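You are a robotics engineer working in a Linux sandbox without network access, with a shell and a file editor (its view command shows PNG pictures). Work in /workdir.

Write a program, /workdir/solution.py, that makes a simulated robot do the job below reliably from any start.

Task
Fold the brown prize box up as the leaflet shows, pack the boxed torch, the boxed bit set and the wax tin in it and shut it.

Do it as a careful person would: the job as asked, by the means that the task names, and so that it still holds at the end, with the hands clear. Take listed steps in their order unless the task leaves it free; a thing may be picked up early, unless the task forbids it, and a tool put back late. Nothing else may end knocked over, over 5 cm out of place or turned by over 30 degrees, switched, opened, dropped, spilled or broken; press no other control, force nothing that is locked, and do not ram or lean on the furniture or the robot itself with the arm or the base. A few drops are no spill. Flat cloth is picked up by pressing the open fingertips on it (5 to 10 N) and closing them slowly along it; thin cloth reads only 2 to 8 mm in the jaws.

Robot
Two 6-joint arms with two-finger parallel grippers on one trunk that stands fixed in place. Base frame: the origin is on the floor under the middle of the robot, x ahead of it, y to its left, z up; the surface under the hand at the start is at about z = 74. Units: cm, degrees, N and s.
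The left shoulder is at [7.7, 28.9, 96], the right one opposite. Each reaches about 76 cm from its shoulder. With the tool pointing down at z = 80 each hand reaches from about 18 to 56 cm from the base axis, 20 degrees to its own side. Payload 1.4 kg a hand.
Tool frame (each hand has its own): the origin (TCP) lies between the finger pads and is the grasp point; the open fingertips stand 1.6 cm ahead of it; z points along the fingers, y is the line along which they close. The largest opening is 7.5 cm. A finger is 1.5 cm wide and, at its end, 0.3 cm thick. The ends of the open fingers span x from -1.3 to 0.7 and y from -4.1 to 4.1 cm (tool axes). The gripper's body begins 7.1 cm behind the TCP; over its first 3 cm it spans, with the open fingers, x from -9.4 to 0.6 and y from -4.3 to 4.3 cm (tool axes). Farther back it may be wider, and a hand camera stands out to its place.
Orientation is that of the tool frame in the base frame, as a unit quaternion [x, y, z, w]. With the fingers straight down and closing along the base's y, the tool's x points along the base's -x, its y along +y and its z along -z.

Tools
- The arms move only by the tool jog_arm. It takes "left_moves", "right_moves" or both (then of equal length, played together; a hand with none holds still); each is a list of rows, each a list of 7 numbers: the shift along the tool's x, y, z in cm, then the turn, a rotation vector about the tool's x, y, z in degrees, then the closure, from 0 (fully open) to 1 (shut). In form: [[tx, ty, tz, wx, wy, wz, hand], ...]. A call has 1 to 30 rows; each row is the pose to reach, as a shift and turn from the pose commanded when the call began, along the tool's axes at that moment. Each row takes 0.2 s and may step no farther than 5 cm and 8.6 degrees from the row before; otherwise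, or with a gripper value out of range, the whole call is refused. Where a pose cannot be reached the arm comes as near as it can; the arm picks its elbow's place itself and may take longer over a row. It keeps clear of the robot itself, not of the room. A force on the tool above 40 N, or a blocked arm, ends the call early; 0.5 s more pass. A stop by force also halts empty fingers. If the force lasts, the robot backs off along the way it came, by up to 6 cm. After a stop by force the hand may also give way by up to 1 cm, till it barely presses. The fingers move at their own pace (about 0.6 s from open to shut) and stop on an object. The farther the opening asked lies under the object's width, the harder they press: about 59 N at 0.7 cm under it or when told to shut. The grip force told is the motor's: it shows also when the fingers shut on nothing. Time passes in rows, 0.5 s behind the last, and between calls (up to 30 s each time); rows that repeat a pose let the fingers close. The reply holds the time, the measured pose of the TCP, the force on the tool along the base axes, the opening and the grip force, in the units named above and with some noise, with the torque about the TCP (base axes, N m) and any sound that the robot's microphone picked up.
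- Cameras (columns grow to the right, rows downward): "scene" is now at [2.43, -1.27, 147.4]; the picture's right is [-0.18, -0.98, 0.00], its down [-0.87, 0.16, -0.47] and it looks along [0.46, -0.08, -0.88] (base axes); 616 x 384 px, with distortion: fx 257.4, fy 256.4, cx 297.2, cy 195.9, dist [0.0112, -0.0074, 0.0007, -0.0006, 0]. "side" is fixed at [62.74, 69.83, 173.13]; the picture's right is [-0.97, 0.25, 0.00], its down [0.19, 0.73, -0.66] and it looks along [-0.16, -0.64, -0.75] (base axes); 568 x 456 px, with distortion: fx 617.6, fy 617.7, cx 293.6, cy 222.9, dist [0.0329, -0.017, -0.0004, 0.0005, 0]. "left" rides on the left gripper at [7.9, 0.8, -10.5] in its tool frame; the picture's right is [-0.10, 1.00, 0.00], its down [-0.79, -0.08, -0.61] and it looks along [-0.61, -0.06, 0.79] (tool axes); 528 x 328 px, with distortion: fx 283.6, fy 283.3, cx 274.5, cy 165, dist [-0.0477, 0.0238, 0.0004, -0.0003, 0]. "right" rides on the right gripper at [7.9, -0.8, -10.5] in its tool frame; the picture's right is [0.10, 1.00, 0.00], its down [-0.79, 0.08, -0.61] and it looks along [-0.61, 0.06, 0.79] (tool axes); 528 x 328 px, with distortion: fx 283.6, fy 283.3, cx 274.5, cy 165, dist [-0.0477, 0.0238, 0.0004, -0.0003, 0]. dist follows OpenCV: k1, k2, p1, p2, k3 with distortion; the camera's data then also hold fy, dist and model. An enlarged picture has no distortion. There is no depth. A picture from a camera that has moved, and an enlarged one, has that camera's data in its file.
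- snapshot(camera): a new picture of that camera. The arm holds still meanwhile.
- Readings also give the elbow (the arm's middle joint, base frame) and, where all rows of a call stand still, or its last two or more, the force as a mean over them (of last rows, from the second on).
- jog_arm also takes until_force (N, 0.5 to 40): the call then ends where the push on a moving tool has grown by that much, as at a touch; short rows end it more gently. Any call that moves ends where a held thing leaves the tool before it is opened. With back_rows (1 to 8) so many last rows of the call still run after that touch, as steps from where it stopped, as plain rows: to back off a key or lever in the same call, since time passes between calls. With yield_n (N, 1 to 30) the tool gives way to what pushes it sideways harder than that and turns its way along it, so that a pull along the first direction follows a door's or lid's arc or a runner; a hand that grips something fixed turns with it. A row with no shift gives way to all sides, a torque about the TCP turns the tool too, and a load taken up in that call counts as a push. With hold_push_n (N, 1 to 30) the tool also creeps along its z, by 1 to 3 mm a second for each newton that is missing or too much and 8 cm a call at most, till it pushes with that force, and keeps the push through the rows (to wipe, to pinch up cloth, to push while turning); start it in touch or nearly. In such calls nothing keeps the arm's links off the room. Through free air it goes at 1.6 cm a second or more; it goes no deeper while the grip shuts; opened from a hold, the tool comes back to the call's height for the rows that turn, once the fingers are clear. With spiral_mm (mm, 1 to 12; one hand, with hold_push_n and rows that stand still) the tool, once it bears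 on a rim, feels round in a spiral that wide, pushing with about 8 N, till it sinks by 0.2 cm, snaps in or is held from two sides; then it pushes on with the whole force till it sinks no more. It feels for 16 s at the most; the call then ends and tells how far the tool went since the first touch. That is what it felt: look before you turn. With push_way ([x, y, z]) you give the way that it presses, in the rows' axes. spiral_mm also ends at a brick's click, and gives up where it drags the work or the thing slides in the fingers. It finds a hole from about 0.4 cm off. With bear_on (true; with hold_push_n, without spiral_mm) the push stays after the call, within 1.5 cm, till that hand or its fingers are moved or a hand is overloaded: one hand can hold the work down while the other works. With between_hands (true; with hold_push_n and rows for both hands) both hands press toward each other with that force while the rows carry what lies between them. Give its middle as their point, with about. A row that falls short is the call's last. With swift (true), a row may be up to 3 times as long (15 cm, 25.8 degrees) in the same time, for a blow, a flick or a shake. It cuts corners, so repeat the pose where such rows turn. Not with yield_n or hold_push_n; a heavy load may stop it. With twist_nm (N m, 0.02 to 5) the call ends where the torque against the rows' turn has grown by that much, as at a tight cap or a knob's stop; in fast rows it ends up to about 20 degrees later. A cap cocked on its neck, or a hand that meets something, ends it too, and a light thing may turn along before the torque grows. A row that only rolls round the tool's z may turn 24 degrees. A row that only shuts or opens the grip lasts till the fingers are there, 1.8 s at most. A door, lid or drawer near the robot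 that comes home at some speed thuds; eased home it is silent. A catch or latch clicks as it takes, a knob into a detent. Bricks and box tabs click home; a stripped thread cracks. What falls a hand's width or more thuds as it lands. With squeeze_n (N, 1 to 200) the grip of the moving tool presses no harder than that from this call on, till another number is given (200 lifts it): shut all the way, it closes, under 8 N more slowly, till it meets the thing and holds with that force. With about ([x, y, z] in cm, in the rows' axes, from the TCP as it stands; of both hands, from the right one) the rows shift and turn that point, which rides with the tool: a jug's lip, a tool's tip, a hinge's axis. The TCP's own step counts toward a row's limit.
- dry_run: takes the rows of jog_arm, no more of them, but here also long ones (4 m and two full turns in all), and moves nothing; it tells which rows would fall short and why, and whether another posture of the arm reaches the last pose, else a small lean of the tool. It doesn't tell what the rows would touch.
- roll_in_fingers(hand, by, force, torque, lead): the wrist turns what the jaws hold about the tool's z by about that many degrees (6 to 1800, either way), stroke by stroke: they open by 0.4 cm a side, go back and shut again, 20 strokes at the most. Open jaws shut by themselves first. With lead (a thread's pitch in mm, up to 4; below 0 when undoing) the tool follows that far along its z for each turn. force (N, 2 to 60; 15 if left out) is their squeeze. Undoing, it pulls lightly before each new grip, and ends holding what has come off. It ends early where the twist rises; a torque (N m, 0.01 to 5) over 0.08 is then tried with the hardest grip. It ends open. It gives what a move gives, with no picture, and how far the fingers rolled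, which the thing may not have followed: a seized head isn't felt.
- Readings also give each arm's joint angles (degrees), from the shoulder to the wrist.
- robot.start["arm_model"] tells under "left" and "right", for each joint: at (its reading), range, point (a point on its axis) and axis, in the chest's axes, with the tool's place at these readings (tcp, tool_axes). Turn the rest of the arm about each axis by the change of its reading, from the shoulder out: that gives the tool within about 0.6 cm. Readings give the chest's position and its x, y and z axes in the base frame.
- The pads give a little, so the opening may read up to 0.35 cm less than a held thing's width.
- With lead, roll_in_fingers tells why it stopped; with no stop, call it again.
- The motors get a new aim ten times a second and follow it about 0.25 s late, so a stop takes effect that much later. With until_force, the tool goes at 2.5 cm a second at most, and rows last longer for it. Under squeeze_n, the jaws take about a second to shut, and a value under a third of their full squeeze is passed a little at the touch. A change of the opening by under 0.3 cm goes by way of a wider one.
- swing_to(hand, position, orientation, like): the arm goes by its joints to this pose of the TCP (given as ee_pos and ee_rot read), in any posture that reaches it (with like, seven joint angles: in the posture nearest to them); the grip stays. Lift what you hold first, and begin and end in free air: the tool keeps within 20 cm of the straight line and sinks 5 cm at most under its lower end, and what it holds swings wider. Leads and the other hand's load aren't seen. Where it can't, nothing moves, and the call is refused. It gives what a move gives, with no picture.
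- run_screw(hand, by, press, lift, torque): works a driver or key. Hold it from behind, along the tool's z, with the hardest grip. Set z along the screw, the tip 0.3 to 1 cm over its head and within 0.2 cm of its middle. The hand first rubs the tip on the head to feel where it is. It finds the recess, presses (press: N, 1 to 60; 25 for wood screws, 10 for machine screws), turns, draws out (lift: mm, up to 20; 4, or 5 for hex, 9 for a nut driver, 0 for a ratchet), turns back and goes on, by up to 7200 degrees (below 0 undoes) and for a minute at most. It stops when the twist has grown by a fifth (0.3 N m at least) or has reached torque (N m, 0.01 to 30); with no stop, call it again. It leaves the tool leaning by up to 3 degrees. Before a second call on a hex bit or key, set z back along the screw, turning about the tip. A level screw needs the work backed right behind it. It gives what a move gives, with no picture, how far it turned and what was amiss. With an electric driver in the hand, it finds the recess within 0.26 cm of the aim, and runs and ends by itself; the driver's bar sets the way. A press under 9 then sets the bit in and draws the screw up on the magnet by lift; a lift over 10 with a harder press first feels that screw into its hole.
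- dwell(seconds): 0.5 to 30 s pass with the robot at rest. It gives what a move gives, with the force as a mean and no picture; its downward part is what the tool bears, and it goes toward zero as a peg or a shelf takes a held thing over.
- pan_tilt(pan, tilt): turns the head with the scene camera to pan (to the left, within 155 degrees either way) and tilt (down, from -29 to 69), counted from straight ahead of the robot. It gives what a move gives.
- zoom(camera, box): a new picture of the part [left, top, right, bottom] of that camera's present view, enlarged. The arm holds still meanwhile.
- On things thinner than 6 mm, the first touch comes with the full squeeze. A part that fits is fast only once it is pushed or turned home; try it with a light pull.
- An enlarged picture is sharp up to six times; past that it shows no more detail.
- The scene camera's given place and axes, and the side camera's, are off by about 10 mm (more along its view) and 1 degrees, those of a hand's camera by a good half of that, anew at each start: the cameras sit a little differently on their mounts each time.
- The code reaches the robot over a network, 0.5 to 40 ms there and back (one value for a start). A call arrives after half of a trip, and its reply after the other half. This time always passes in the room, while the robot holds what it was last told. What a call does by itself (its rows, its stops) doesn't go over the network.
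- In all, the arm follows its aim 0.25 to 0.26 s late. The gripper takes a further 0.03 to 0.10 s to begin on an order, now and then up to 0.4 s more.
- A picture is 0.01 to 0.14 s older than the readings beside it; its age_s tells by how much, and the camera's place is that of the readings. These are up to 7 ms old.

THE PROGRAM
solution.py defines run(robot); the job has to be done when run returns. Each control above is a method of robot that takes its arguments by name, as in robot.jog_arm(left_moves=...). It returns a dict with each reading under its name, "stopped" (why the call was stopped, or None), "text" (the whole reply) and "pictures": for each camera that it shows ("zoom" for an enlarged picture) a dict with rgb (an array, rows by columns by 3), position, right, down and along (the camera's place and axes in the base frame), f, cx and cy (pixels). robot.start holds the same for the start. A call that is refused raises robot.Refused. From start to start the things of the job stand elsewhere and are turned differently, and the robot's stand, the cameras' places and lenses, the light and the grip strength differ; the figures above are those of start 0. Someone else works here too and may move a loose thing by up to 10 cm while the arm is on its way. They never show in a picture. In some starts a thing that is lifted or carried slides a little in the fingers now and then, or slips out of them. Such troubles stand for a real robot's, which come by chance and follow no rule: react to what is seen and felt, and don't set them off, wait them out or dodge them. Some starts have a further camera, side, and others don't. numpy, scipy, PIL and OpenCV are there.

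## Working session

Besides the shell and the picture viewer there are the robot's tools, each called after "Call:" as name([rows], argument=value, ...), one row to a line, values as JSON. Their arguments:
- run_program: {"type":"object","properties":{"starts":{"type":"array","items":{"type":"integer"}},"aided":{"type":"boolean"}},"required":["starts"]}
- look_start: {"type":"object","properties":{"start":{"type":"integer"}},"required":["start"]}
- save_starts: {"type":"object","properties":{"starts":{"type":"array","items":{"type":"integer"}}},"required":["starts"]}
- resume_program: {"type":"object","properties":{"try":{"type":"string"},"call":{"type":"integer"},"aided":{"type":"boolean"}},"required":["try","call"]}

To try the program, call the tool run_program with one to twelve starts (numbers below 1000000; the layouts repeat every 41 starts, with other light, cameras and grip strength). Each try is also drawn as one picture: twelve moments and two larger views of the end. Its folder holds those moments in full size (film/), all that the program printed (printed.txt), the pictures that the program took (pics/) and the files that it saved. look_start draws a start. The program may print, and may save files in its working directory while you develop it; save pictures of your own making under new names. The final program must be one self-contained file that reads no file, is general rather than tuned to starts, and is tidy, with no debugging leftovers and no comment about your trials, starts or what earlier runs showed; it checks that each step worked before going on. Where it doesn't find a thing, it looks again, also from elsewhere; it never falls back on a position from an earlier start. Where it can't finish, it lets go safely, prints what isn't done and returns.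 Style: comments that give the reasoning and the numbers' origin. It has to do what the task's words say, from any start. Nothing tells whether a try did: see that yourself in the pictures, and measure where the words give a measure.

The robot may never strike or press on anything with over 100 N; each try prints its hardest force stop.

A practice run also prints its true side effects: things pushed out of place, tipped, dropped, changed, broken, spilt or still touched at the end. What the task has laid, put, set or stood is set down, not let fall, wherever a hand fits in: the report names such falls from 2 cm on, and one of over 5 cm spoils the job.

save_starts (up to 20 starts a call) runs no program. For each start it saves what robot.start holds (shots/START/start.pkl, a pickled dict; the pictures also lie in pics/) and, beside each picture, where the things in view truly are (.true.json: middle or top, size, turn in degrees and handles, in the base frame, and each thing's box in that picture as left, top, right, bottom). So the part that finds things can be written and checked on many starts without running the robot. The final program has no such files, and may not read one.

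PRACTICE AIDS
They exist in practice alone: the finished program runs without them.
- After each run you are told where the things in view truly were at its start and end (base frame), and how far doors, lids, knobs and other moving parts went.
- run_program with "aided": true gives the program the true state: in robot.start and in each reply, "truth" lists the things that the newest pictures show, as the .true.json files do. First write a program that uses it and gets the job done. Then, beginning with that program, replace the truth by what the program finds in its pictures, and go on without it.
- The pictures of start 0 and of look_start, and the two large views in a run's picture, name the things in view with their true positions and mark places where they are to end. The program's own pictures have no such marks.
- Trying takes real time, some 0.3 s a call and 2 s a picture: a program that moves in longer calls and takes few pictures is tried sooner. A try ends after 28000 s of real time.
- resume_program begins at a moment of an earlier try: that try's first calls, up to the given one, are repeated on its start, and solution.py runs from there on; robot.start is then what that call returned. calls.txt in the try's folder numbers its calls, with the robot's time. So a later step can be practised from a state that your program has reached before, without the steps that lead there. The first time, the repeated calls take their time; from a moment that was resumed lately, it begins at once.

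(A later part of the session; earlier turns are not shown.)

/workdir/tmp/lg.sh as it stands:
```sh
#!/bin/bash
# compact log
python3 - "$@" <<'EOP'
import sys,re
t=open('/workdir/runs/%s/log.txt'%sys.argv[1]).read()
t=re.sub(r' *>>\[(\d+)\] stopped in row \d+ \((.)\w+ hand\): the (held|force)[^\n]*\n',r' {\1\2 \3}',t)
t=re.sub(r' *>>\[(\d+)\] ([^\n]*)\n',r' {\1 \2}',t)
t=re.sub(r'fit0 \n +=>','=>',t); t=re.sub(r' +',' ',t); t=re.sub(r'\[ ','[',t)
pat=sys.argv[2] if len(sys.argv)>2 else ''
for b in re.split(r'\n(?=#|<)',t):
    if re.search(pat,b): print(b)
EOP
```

View /workdir/runs/076_start3/film.png

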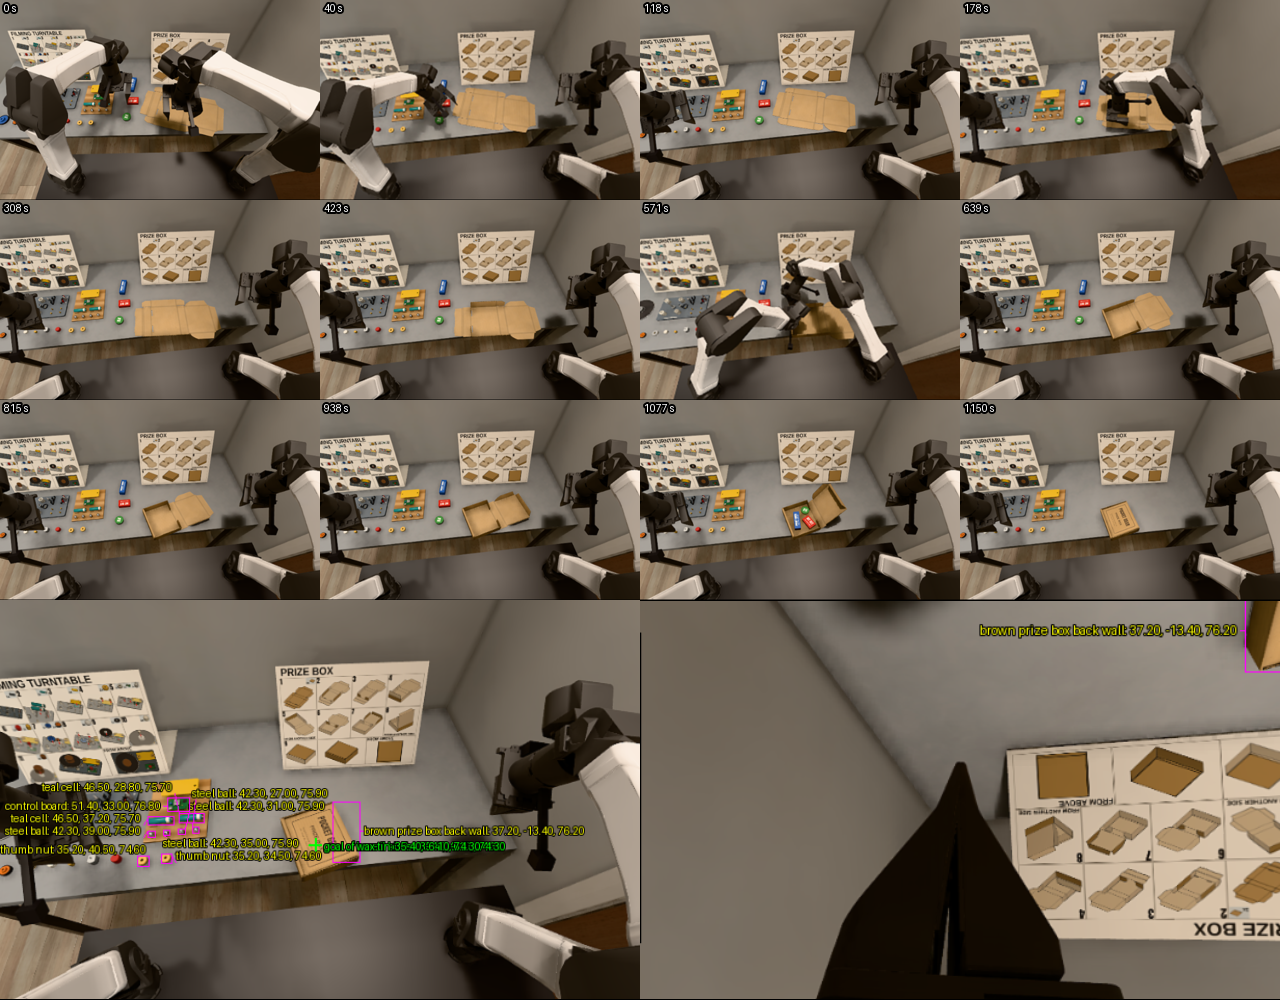

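```bash
cd /workdir && sed -i "s|^pat=|t=re.sub(r' (wt=8[2-9]\|iw=9[0-7])\\\\b','',t); t=re.sub(r'\\\\[\\\\d+\\\\] [lr]\\\\[[^(]*\\\\([^)]*\\\\)','P',t) if len(sys.argv)<4 else t\npat=|" tmp/lg.sh; tmp/lg.sh 076_start4 'side|ear|crease|roll|lid |back wall|pack'
```

```text
#75 lift near side <0.80 r[-9 0]z[-1 0]> | sq:0/7.0 9:22/6.8 | sq:7/6.8 14:38/6.4 | sq:18/6.6 14:49/6.0 => [102 179s] (40.9,-9.4,-2.0) ns=21 T (40.9,-9.4,-2.2) ns=24 
#102 bend near side <0.37 r[-10 0]z[-2 -5]> {107r held}0.38:70e-0.7,-0.6 0.19:134e0.1,-0.6 => [116 212s] (40.9,-9.1,-2.4) ns=76 nbe=3 T (41.0,-9.1,-2.6) nbe=-0 
#116 lift far side <0.74 r[9 0]z[1 0]> | sq:1/6.9 9:21/6.7 | sq:7/6.6 14:34/6.3 | sq:14/6.4 14:31/4.4 | sq:16/5.2 14:38/4.2 => [147 270s] (39.1,-9.2,-0.5) fs=14 T (39.1,-9.2,-0.6) nbe=-0 fs=17 
#147 bend far side <0.55 r[10 0]z[1 0]> 0.24:84e0.3,-0.3 0.19:143e0.3,-0.1 => [158 301s] (39.2,-9.1,-0.4) fs=84 T (39.2,-9.1,-0.4) nbe=-0 
#158 bend near front ear <0.74 r[-9 11]z[-1 -3] l[5 14]z[2 5]> held:144,82e-0.1,-0.1 => [170 335s] (39.2,-9.1,-0.4) nfe=85 T (39.2,-9.1,-0.3) nfe=83 nbe=-0 
#170 bend far front ear <0.43 l[9 11]z[1 3] r[-5 -18]z[0 0]> held:102,80e0.1,0.2 => [181 365s] (39.2,-9.1,-0.4) ns=73 fs=81 ffe=59 T (39.2,-9.2,-0.4) ns=76 nfe=83 nbe=-0 fs=79 ffe=58 
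#181 bend far front ear <0.78 l[7 11]z[-1 3] r[-5 -4]z[0 0]> held:149,75e-0.1,-0.9 => [192 390s] (39.2,-9.1,-0.4) fs=78 ffe=85 T (39.2,-9.1,-0.4) ns=76 nfe=83 nbe=-0 fs=75 
#192 crease inner wall <0.32 l[-2 13]z[0 1] r[4 -6]z[1 -6]> |:5,3,2e0.4,-0.2 |:9,9,8e0.4,-0.3 |:5,4,3e0.4,-0.1 |:9,9,8e0.4,-0.3 |:0,-0,0e3.8,0.3 |:5,3,3e0.5,-0.1 |:10,9,8e0.4,-0.3 |:0,0,0e3.9,0.3 |:5,3,3e0.5,-0.2 |:10,10,8e0.5,-0.2 |:15,13,12e0.0,-0.8 :83,12,7e0.2,0.4 :17,15,86e0.3,-0.5 => [225 461s] (39.1,-9.1,0.7) fw=39 iw=51 T (39.1,-9.2,0.7) fw=37 wt=6 iw=48 ns=75 nfe=83 nbe=-0 fs=75 
#225 roll front wall <0.52 l[0 7]z[-6 0] r[7 7]z[3 -7]> <0.94 l[0 13]z[0 6] r[-4 -4]z[-1 -3]> :86,9,59,88e-0.1,0.0 0:85,13,82,88,75e-0.4,-0.5 0:92,12,85,98,77/3.6 2:91,19,109,91,82/3.5 1:91,23,111,91,83/2.8 0:89,31,115,89,84e0.5,-0.4 0:90,40,118,90,86e0.4,-0.2 {255l held}0.8:90,70,110e0.0,-0.1 {269 heard: click, click}0.8:90,83,97e-0.0,0.0 => [277 541s] (39.0,-9.1,0.7) fw=90 wt=90 ns=90 nfe=90 fs=90 ffe=90 T (39.0,-9.0,0.8) nbe=-0 
#285 bend near back ear <0.49 r[-9 -11]z[0 0] l[0 7]z[2 2]> held:102,89e-0.1,0.1 => [296 588s] (36.6,-7.2,15.5) nbe=56 T (36.6,-7.1,15.3) nbe=58 
#296 bend near back ear <0.81 r[-7 -11]z[0 -3] l[0 7]z[0 0]> held:169,89e0.4,-1.0 => [307 612s] (36.6,-7.2,15.4) nbe=80 T (36.6,-7.2,15.1) nbe=98 
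#307 bend far back ear <0.43 r[9 -11]z[0 0] l[-5 7]z[1 3]> held:102,89e-0.3,-0.2 => [318 642s] (36.5,-7.3,15.4) fbe=57 T (36.5,-7.3,15.2) nbe=98 
#318 bend far back ear <0.71 r[7 -11]z[-2 -2] l[5 7]z[0 0]> held:153,89e-0.1,-0.5 => [329 667s] (36.5,-7.3,15.5) fbe=86 T (36.6,-7.3,15.3) nbe=98 fbe=88 
#329 lift near wing <0.82 r[-8 -19]z[-1 0]> | sq:0/6.6 9:25/6.4 | sq:9/6.7 14:47/6.2 => [349 705s] (36.5,-7.4,15.2) nW=22 T (36.5,-7.4,15.1) nbe=98 fbe=88 
#349 bend near wing <0.68 r[-9 -19]z[-3 0]> 0.65:46e-1.0,-0.3 0.19:126e0.4,0.4 => [360 736s] (36.5,-7.5,15.2) nW=73 T (36.5,-7.5,15.1) nbe=98 fbe=88 
#392 lift lid flap <0.78 r[0 -26]z[0 -1]> | sq:0/6.7 9:25/6.5 | sq:9/6.2 14:45/5.7 => [412 832s] (36.4,-7.0,15.0) lf=16 T (36.4,-6.9,14.9) lf=21 nbe=98 fbe=88 
#412 bend lid flap <0.56 r[-2 -27]z[0 -3]> 0.3:67e0.1,-0.2 0.24:141e0.3,-0.1 => [423 859s] (36.2,-7.0,15.3) lf=84 T (36.2,-7.0,15.1) lf=81 nbe=98 fbe=88 
#423 lift lid <0.94 r[9 -22]z[0 -3] l[-4 3]z[-3 2]> P bw=44 l=5 lf=81 nbe=98 fbe=88 fW=86
=> [435 891s] (36.3,-6.9,16.9) bw=14 T (36.4,-6.8,16.5) bw=16 l=-1 lf=81 nbe=98 fbe=88 
#435 raise back wall <0.28 r[0 -28]z[0 -2] l[4 3]z[5 4]> :16,-1e0.0,0.1 :16,-1e0.2,-0.2 :16,6e0.3,-0.1 :16,11e-0.2,0.0 :60,8e-0.4,0.0 :80,7e0.1,-0.2 :91,15e-0.5,-0.2 P bw=91 l=16 lf=81 nbe=98 fbe=97
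=> [453 929s] (35.9,-6.7,13.6) bw=45 l=4 T (36.3,-6.8,16.6) bw=53 lf=81 nbe=98 fbe=88 [29.7 26.4] [23.2 20.4] [8.4 29.9]
#453 pack boxed torch <0.85 l[30 26]z[-3 0]> grip 3.16 [-0.3 -0.1] P lf=81 nbe=98 fbe=88
fit5 
 => [467 955s] (35.9,-6.7,13.7) T (36.0,-6.7,14.2) lf=81 nbe=98 fbe=88 [-1.6 1.7] [20.8 20.7] [8.4 29.9]
#467 pack boxed bit set <1.00 l[20 21]z[0 0]> grip 4.16 [-0.2 -0.1] P lf=81 nbe=98 fbe=88
fit4 
 => [480 978s] (35.9,-6.7,13.7) T (36.0,-6.7,14.2) lf=81 nbe=98 fbe=88 [-1.5 1.7] [2.7 -2.9] [8.5 29.9]
#480 pack wax tin <0.52 l[8 30]z[-2 1]> grip 4.56 [0.1 0.1] P lf=81 nbe=98 fbe=88
fit8 
 => [493 1004s] (36.0,-6.7,13.7) T (36.0,-6.7,14.2) lf=81 nbe=96 fbe=88 [-1.6 1.7] [2.6 -2.9] [-4.4 -4.3]
#493 shut lid <0.64 r[-7 -4]z[1 -8] l[11 -2]z[1 6]> <0.85 r[-3 -22]z[0 -5] l[-5 7]z[1 3]> :44,4,72,77e-0.0,-0.0 :44,4,72,77e0.0,-0.0 :65,6,72,77e-0.0,0.2 :83,7,72,77e0.3,-0.0 :91,20,72,77e-0.0,-0.1 :91,38,72,77e-0.1,-0.1 :91,38,72,77e-0.1,-0.4 :91,37,72,77e-0.0,-0.1 :91,36,72,77e-0.1,0.2 P bw=91 l=36 lf=81 nbe=96 fbe=94 fW=77
P bw=91 l=39 lf=81 nbe=96 fbe=94
P bw=91 l=39 lf=81 nbe=96 nW=83 fbe=94 fW=94
P bw=91 l=61 lf=81 nbe=96 nW=86 fbe=93 fW=95
```

```bash
cd /workdir && sed -n 140,200p src/35_track.py && sed -n 1,75p src/30_vision.py
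```

```text
    found = []
    for hull in (cv2.convexHull(patch)[:, 0] for patch in patches if cv2.contourArea(patch) > 30):
        centre, sides, yaw = cv2.minAreaRect(view.ground(hull, TABLE + item.size[2])[:, :2].astype(np.float32))
        if not 0.3 < np.prod(sides) / item.size[:2].prod() < 2.5:
            continue
        level = item.size[2] / 2 + CARD * (card.distance(V((*centre, TABLE)), ["floor"])[0] < CARD)
        low = np.maximum(hull.min(0) - np.ptp(hull, axis=0).max(), 0)
        window = tuple(map(slice, low[::-1], (hull.max(0) + np.ptp(hull, axis=0).max())[::-1]))
        seen = filled(coloured.shape, [hull])[window]
        bare = ((seen | walls[window]) == 0) & (light[window] > 25)     # behind a wall or in the dark it may go on

        def overlap(x):
            shape = filled(seen.shape, [view.project(on_table(*x) @ (body + V(0, 0, level))) - low])
            return np.count_nonzero(shape & seen) / np.count_nonzero(seen | shape & bare)

        x = evolve(overlap, V(*centre, yaw + 90 * (sides[0] < sides[1])), (0.7, 0.7, 12), 10)
        if overlap(x) > 0.6:
            found.append((overlap(x) - np.linalg.norm(x[:2] - near[:2]) / 100, on_table(*x).shifted(V(0, 0, level))))
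    return max(found, key=lambda pair: pair[0])[1] if found else None


def steps_across(view, frame, offsets, along):
    """How much brighter the table's level is just beyond each line x = offset of a frame than
    just before it, at these places along the line and in each colour. Thin dark lines don't count."""
    def brightest(reach):
        points = V(*product(offsets, along, [0]))[:, None] + np.outer(reach, V(1, 0, 0))
        return np.log(sample(view.smooth, view.project(frame @ points)).max(1) + 20)
    return (brightest((0.4, 0.8, 1.2)) - brightest((-0.4, -1.0, -1.6))).reshape(len(offsets), len(along), 3)


def search_leaflet(view, blank):
    """A frame at the left end of the foot of the white leaflet that stands behind the blank; x points into it."""
    offsets, along, best = np.arange(13, 32, 0.4), np.arange(-20, 45), (-1, None)
    for turn in range(-40, 41, 2):
        frame = blank @ Pose((0, -6, 0), RZ(turn))
        scores = np.percentile(steps_across(view, frame, offsets, along[5:36:2]).min(2), 30, axis=1)
        if scores.max() > best[0]:
            best = scores.max(), frame @ Pose((offsets[scores.argmax()], 0, 0))
    step, foot = best
    shows = steps_across(view, foot, (-0.8, 0, 0.8), along).min(2).max(0) > step / 2
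    return foot @ Pose((0, along[np.cumsum(shows - 0.5).argmax()] + 1, 0))


def search_table_edge(view, blank, leaflet):
    """A frame on the table's front edge, with x toward the blank: the nearest long line at which the
    blue-grey top begins."""
    offsets, along = np.arange(-5, -35, -0.4), np.arange(-30, 56, 2)
    frames = [on_table(*blank.p[:2], leaflet.yaw + turn) for turn in range(-10, 11)]
    scores = V(*[np.clip(steps_across(view, frame, offsets, along)[..., 2], -0.25, 0.25).mean(1) for frame in frames])
    turn, offset = np.unravel_index((scores * 0.97 ** -offsets).argmax(), scores.shape)
    return frames[turn] @ Pose((offsets[offset], 0, 0))

# ------------------------------------------------------------------ the blank
# The flat blank's outline and slots in the box frame; the cameras are calibrated on them.

HALF_OUTLINE = [
    (3.0, 16.21), (3.3, 16.51), (6.3, 16.51), (6.62, 16.21), (8.06, 16.21), (8.46, 11.76), (8.8, 11.76),
    (8.8, 7.67), (9.02, 7.33), (9.02, 12.52), (11.52, 12.52), (12.51, 10.52), (12.51, 7.33), (12.7, 7.33),
    (12.7, -7.33), (12.51, -7.33), (12.51, -10.22), (11.5, -12.18), (9.02, -12.18), (9.02, -7.33),
    (8.66, -7.66), (8.66, -11.76), (8.26, -11.76), (8.26, -12.38), (9.33, -12.82), (10.13, -13.62),
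    (10.83, -14.73), (11.46, -16.05), (11.46, -24.1), (8.26, -25.33), (8.26, -26.12), (7.68, -26.12),
    (6.5, -29.28)]
OUTLINE = np.array(HALF_OUTLINE + [(-x, y) for x, y in HALF_OUTLINE[::-1]])
SLOTS = [np.array([(a, 6.68), (b, 6.68), (b, 7.13), (a, 7.13)]) for a, b in ((2.95, 6.68), (-6.68, -2.95))]


def edge_points(polygons, height):
    """Points every half centimetre along clockwise outlines, with their outward normals."""
    points, normals = [], []
    for polygon in polygons:
        for a, b in zip(polygon, np.roll(polygon, -1, 0)):
            length, along = np.linalg.norm(b - a), unit(b - a)
            if length > 1:
                for s in np.linspace(0.3, length - 0.3, max(2, int(2 * length))):
                    points.append([*(a + s * along), height])
                    normals.append([-along[1], along[0], 0])
    return np.array(points), np.array(normals)


def blank_edges():
    """The flat blank's edges, less the slits beside the ears, which are too narrow to show."""
    points, normals = edge_points([OUTLINE] + SLOTS, CARD)
    slit = (abs(abs(points[:, 0]) - 8.85) < 0.25) & (abs(normals[:, 0]) > 0.99)
    return points[~slit], normals[~slit]


BLANK_POINTS, BLANK_NORMALS = blank_edges()


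# ------------------------------------------------------------------ pictures

def camera_pose(picture):
    u, _, vt = np.linalg.svd(np.c_[picture["right"], picture["down"], picture["along"]])
    return Pose(picture["position"], u @ vt)


def sample(image, uv):
    uv = np.clip(uv, -5000, 5000).astype(np.float32)
    flat = uv.reshape(len(uv), -1, 2)
    values = cv2.remap(image, flat[..., 0], flat[..., 1], cv2.INTER_LINEAR, borderMode=cv2.BORDER_REPLICATE)
    return values.reshape(uv.shape[:-1] + image.shape[2:])


class View:
    """A picture with its lens and the best known pose of its camera."""

    def __init__(self, picture, pose):
        self.rgb, self.pose = picture["rgb"], pose
        self.focal = V(picture["f"], picture.get("fy", picture["f"]))
        self.centre = V(picture["cx"], picture["cy"]) - 0.5      # given from the first pixel's corner
        self.dist = V(*picture.get("dist", [0] * 5))
        self.smooth = cv2.GaussianBlur(self.rgb.astype(np.float32), (0, 0), 0.7)
        # The table and walls are grey, which tells the camera's colour cast. Red less blue
        # is then near zero on table, shadows and the black hands alike, and high on card.
        pixels = cv2.blur(self.smooth, (5, 5))[::3, ::3].reshape(-1, 3)
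        pixels = pixels[(pixels.min(1) > 45) & (pixels.max(1) < 250)]
        ratio = pixels[:, 0] / pixels[:, 2]
        ratio = ratio[(ratio > 0.55) & (ratio < 1.8)]
        self.cast = np.percentile(ratio, 25) if len(ratio) > 50 else 1.2
        self.brown = self.smooth[..., 0] - np.float32(self.cast) * self.smooth[..., 2]
        dark = (cv2.blur(self.rgb, (5, 5)).max(2) < 32).astype(np.uint8)
        self.hidden = cv2.dilate(cv2.morphologyEx(dark, cv2.MORPH_OPEN, np.ones((7, 7))), np.ones((11, 11)))

    def card_evidence(self):
        """1 where the picture is brown and -1 where it is grey; 0 where it is dark or of another colour."""
        red, green, blue = np.moveaxis(self.smooth, -1, 0)
```

```bash
cd /workdir && ls && wc -l src/* && cat build.sh && cat dev/x.py && cat tmp/lg.sh
```

```text
build.sh
dev
last.sh
mont.py
pics
pk.sh
runs
shots
solution.py
src
start0
tmp
   133 src/10_geom.py
   165 src/20_arm.py
   124 src/25_card.py
   142 src/30_vision.py
   190 src/35_track.py
   204 src/40_rig.py
   266 src/60_plan.py
   161 src/65_survey.py
   571 src/70_fold.py
    80 src/80_pack.py
   164 src/90_job.py
  2200 total
#!/bin/bash
# usage: build.sh [dev script]   (no argument: final program)
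cd /workdir
if [ -z "$1" ]; then cat src/*.py > solution.py; else cat src/*.py dev/harness.py $1 > solution.py; fi
class Dev(Logged,Job): pass
def script(robot):
    if robot.start['time']>1:
        job=resume(Dev,robot); job.tries=Counter(); job.wary=False; job.summary=''; job.survey=lambda:None
    else: job=Dev(robot)
    try:
        job.survey(); vars(job).pop('survey',0); print('room',job.leaflet.p,job.leaflet.yaw,job.table_edge.p,job.table_edge.yaw,job.wall,job.clutter); job.work(); job.summary+=' DONE'
    except (Trouble,robot.Refused) as e: job.summary+=' GAVE UP '+str(e); job.let_go()
    finally: builtins.print(job.summary)
MOST_TRIES=3
#!/bin/bash
# compact log
python3 - "$@" <<'EOP'
import sys,re
t=open('/workdir/runs/%s/log.txt'%sys.argv[1]).read()
t=re.sub(r' *>>\[(\d+)\] stopped in row \d+ \((.)\w+ hand\): the (held|force)[^\n]*\n',r' {\1\2 \3}',t)
t=re.sub(r' *>>\[(\d+)\] ([^\n]*)\n',r' {\1 \2}',t)
t=re.sub(r'fit0 \n +=>','=>',t); t=re.sub(r' +',' ',t); t=re.sub(r'\[ ','[',t)
t=re.sub(r' (wt=8[2-9]|iw=9[0-7])\b','',t); t=re.sub(r'\[\d+\] [lr]\[[^(]*\([^)]*\)','P',t) if len(sys.argv)<4 else t
pat=sys.argv[2] if len(sys.argv)>2 else ''
for b in re.split(r'\n(?=#|<)',t):
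    if re.search(pat,b): print(b)
EOP
```

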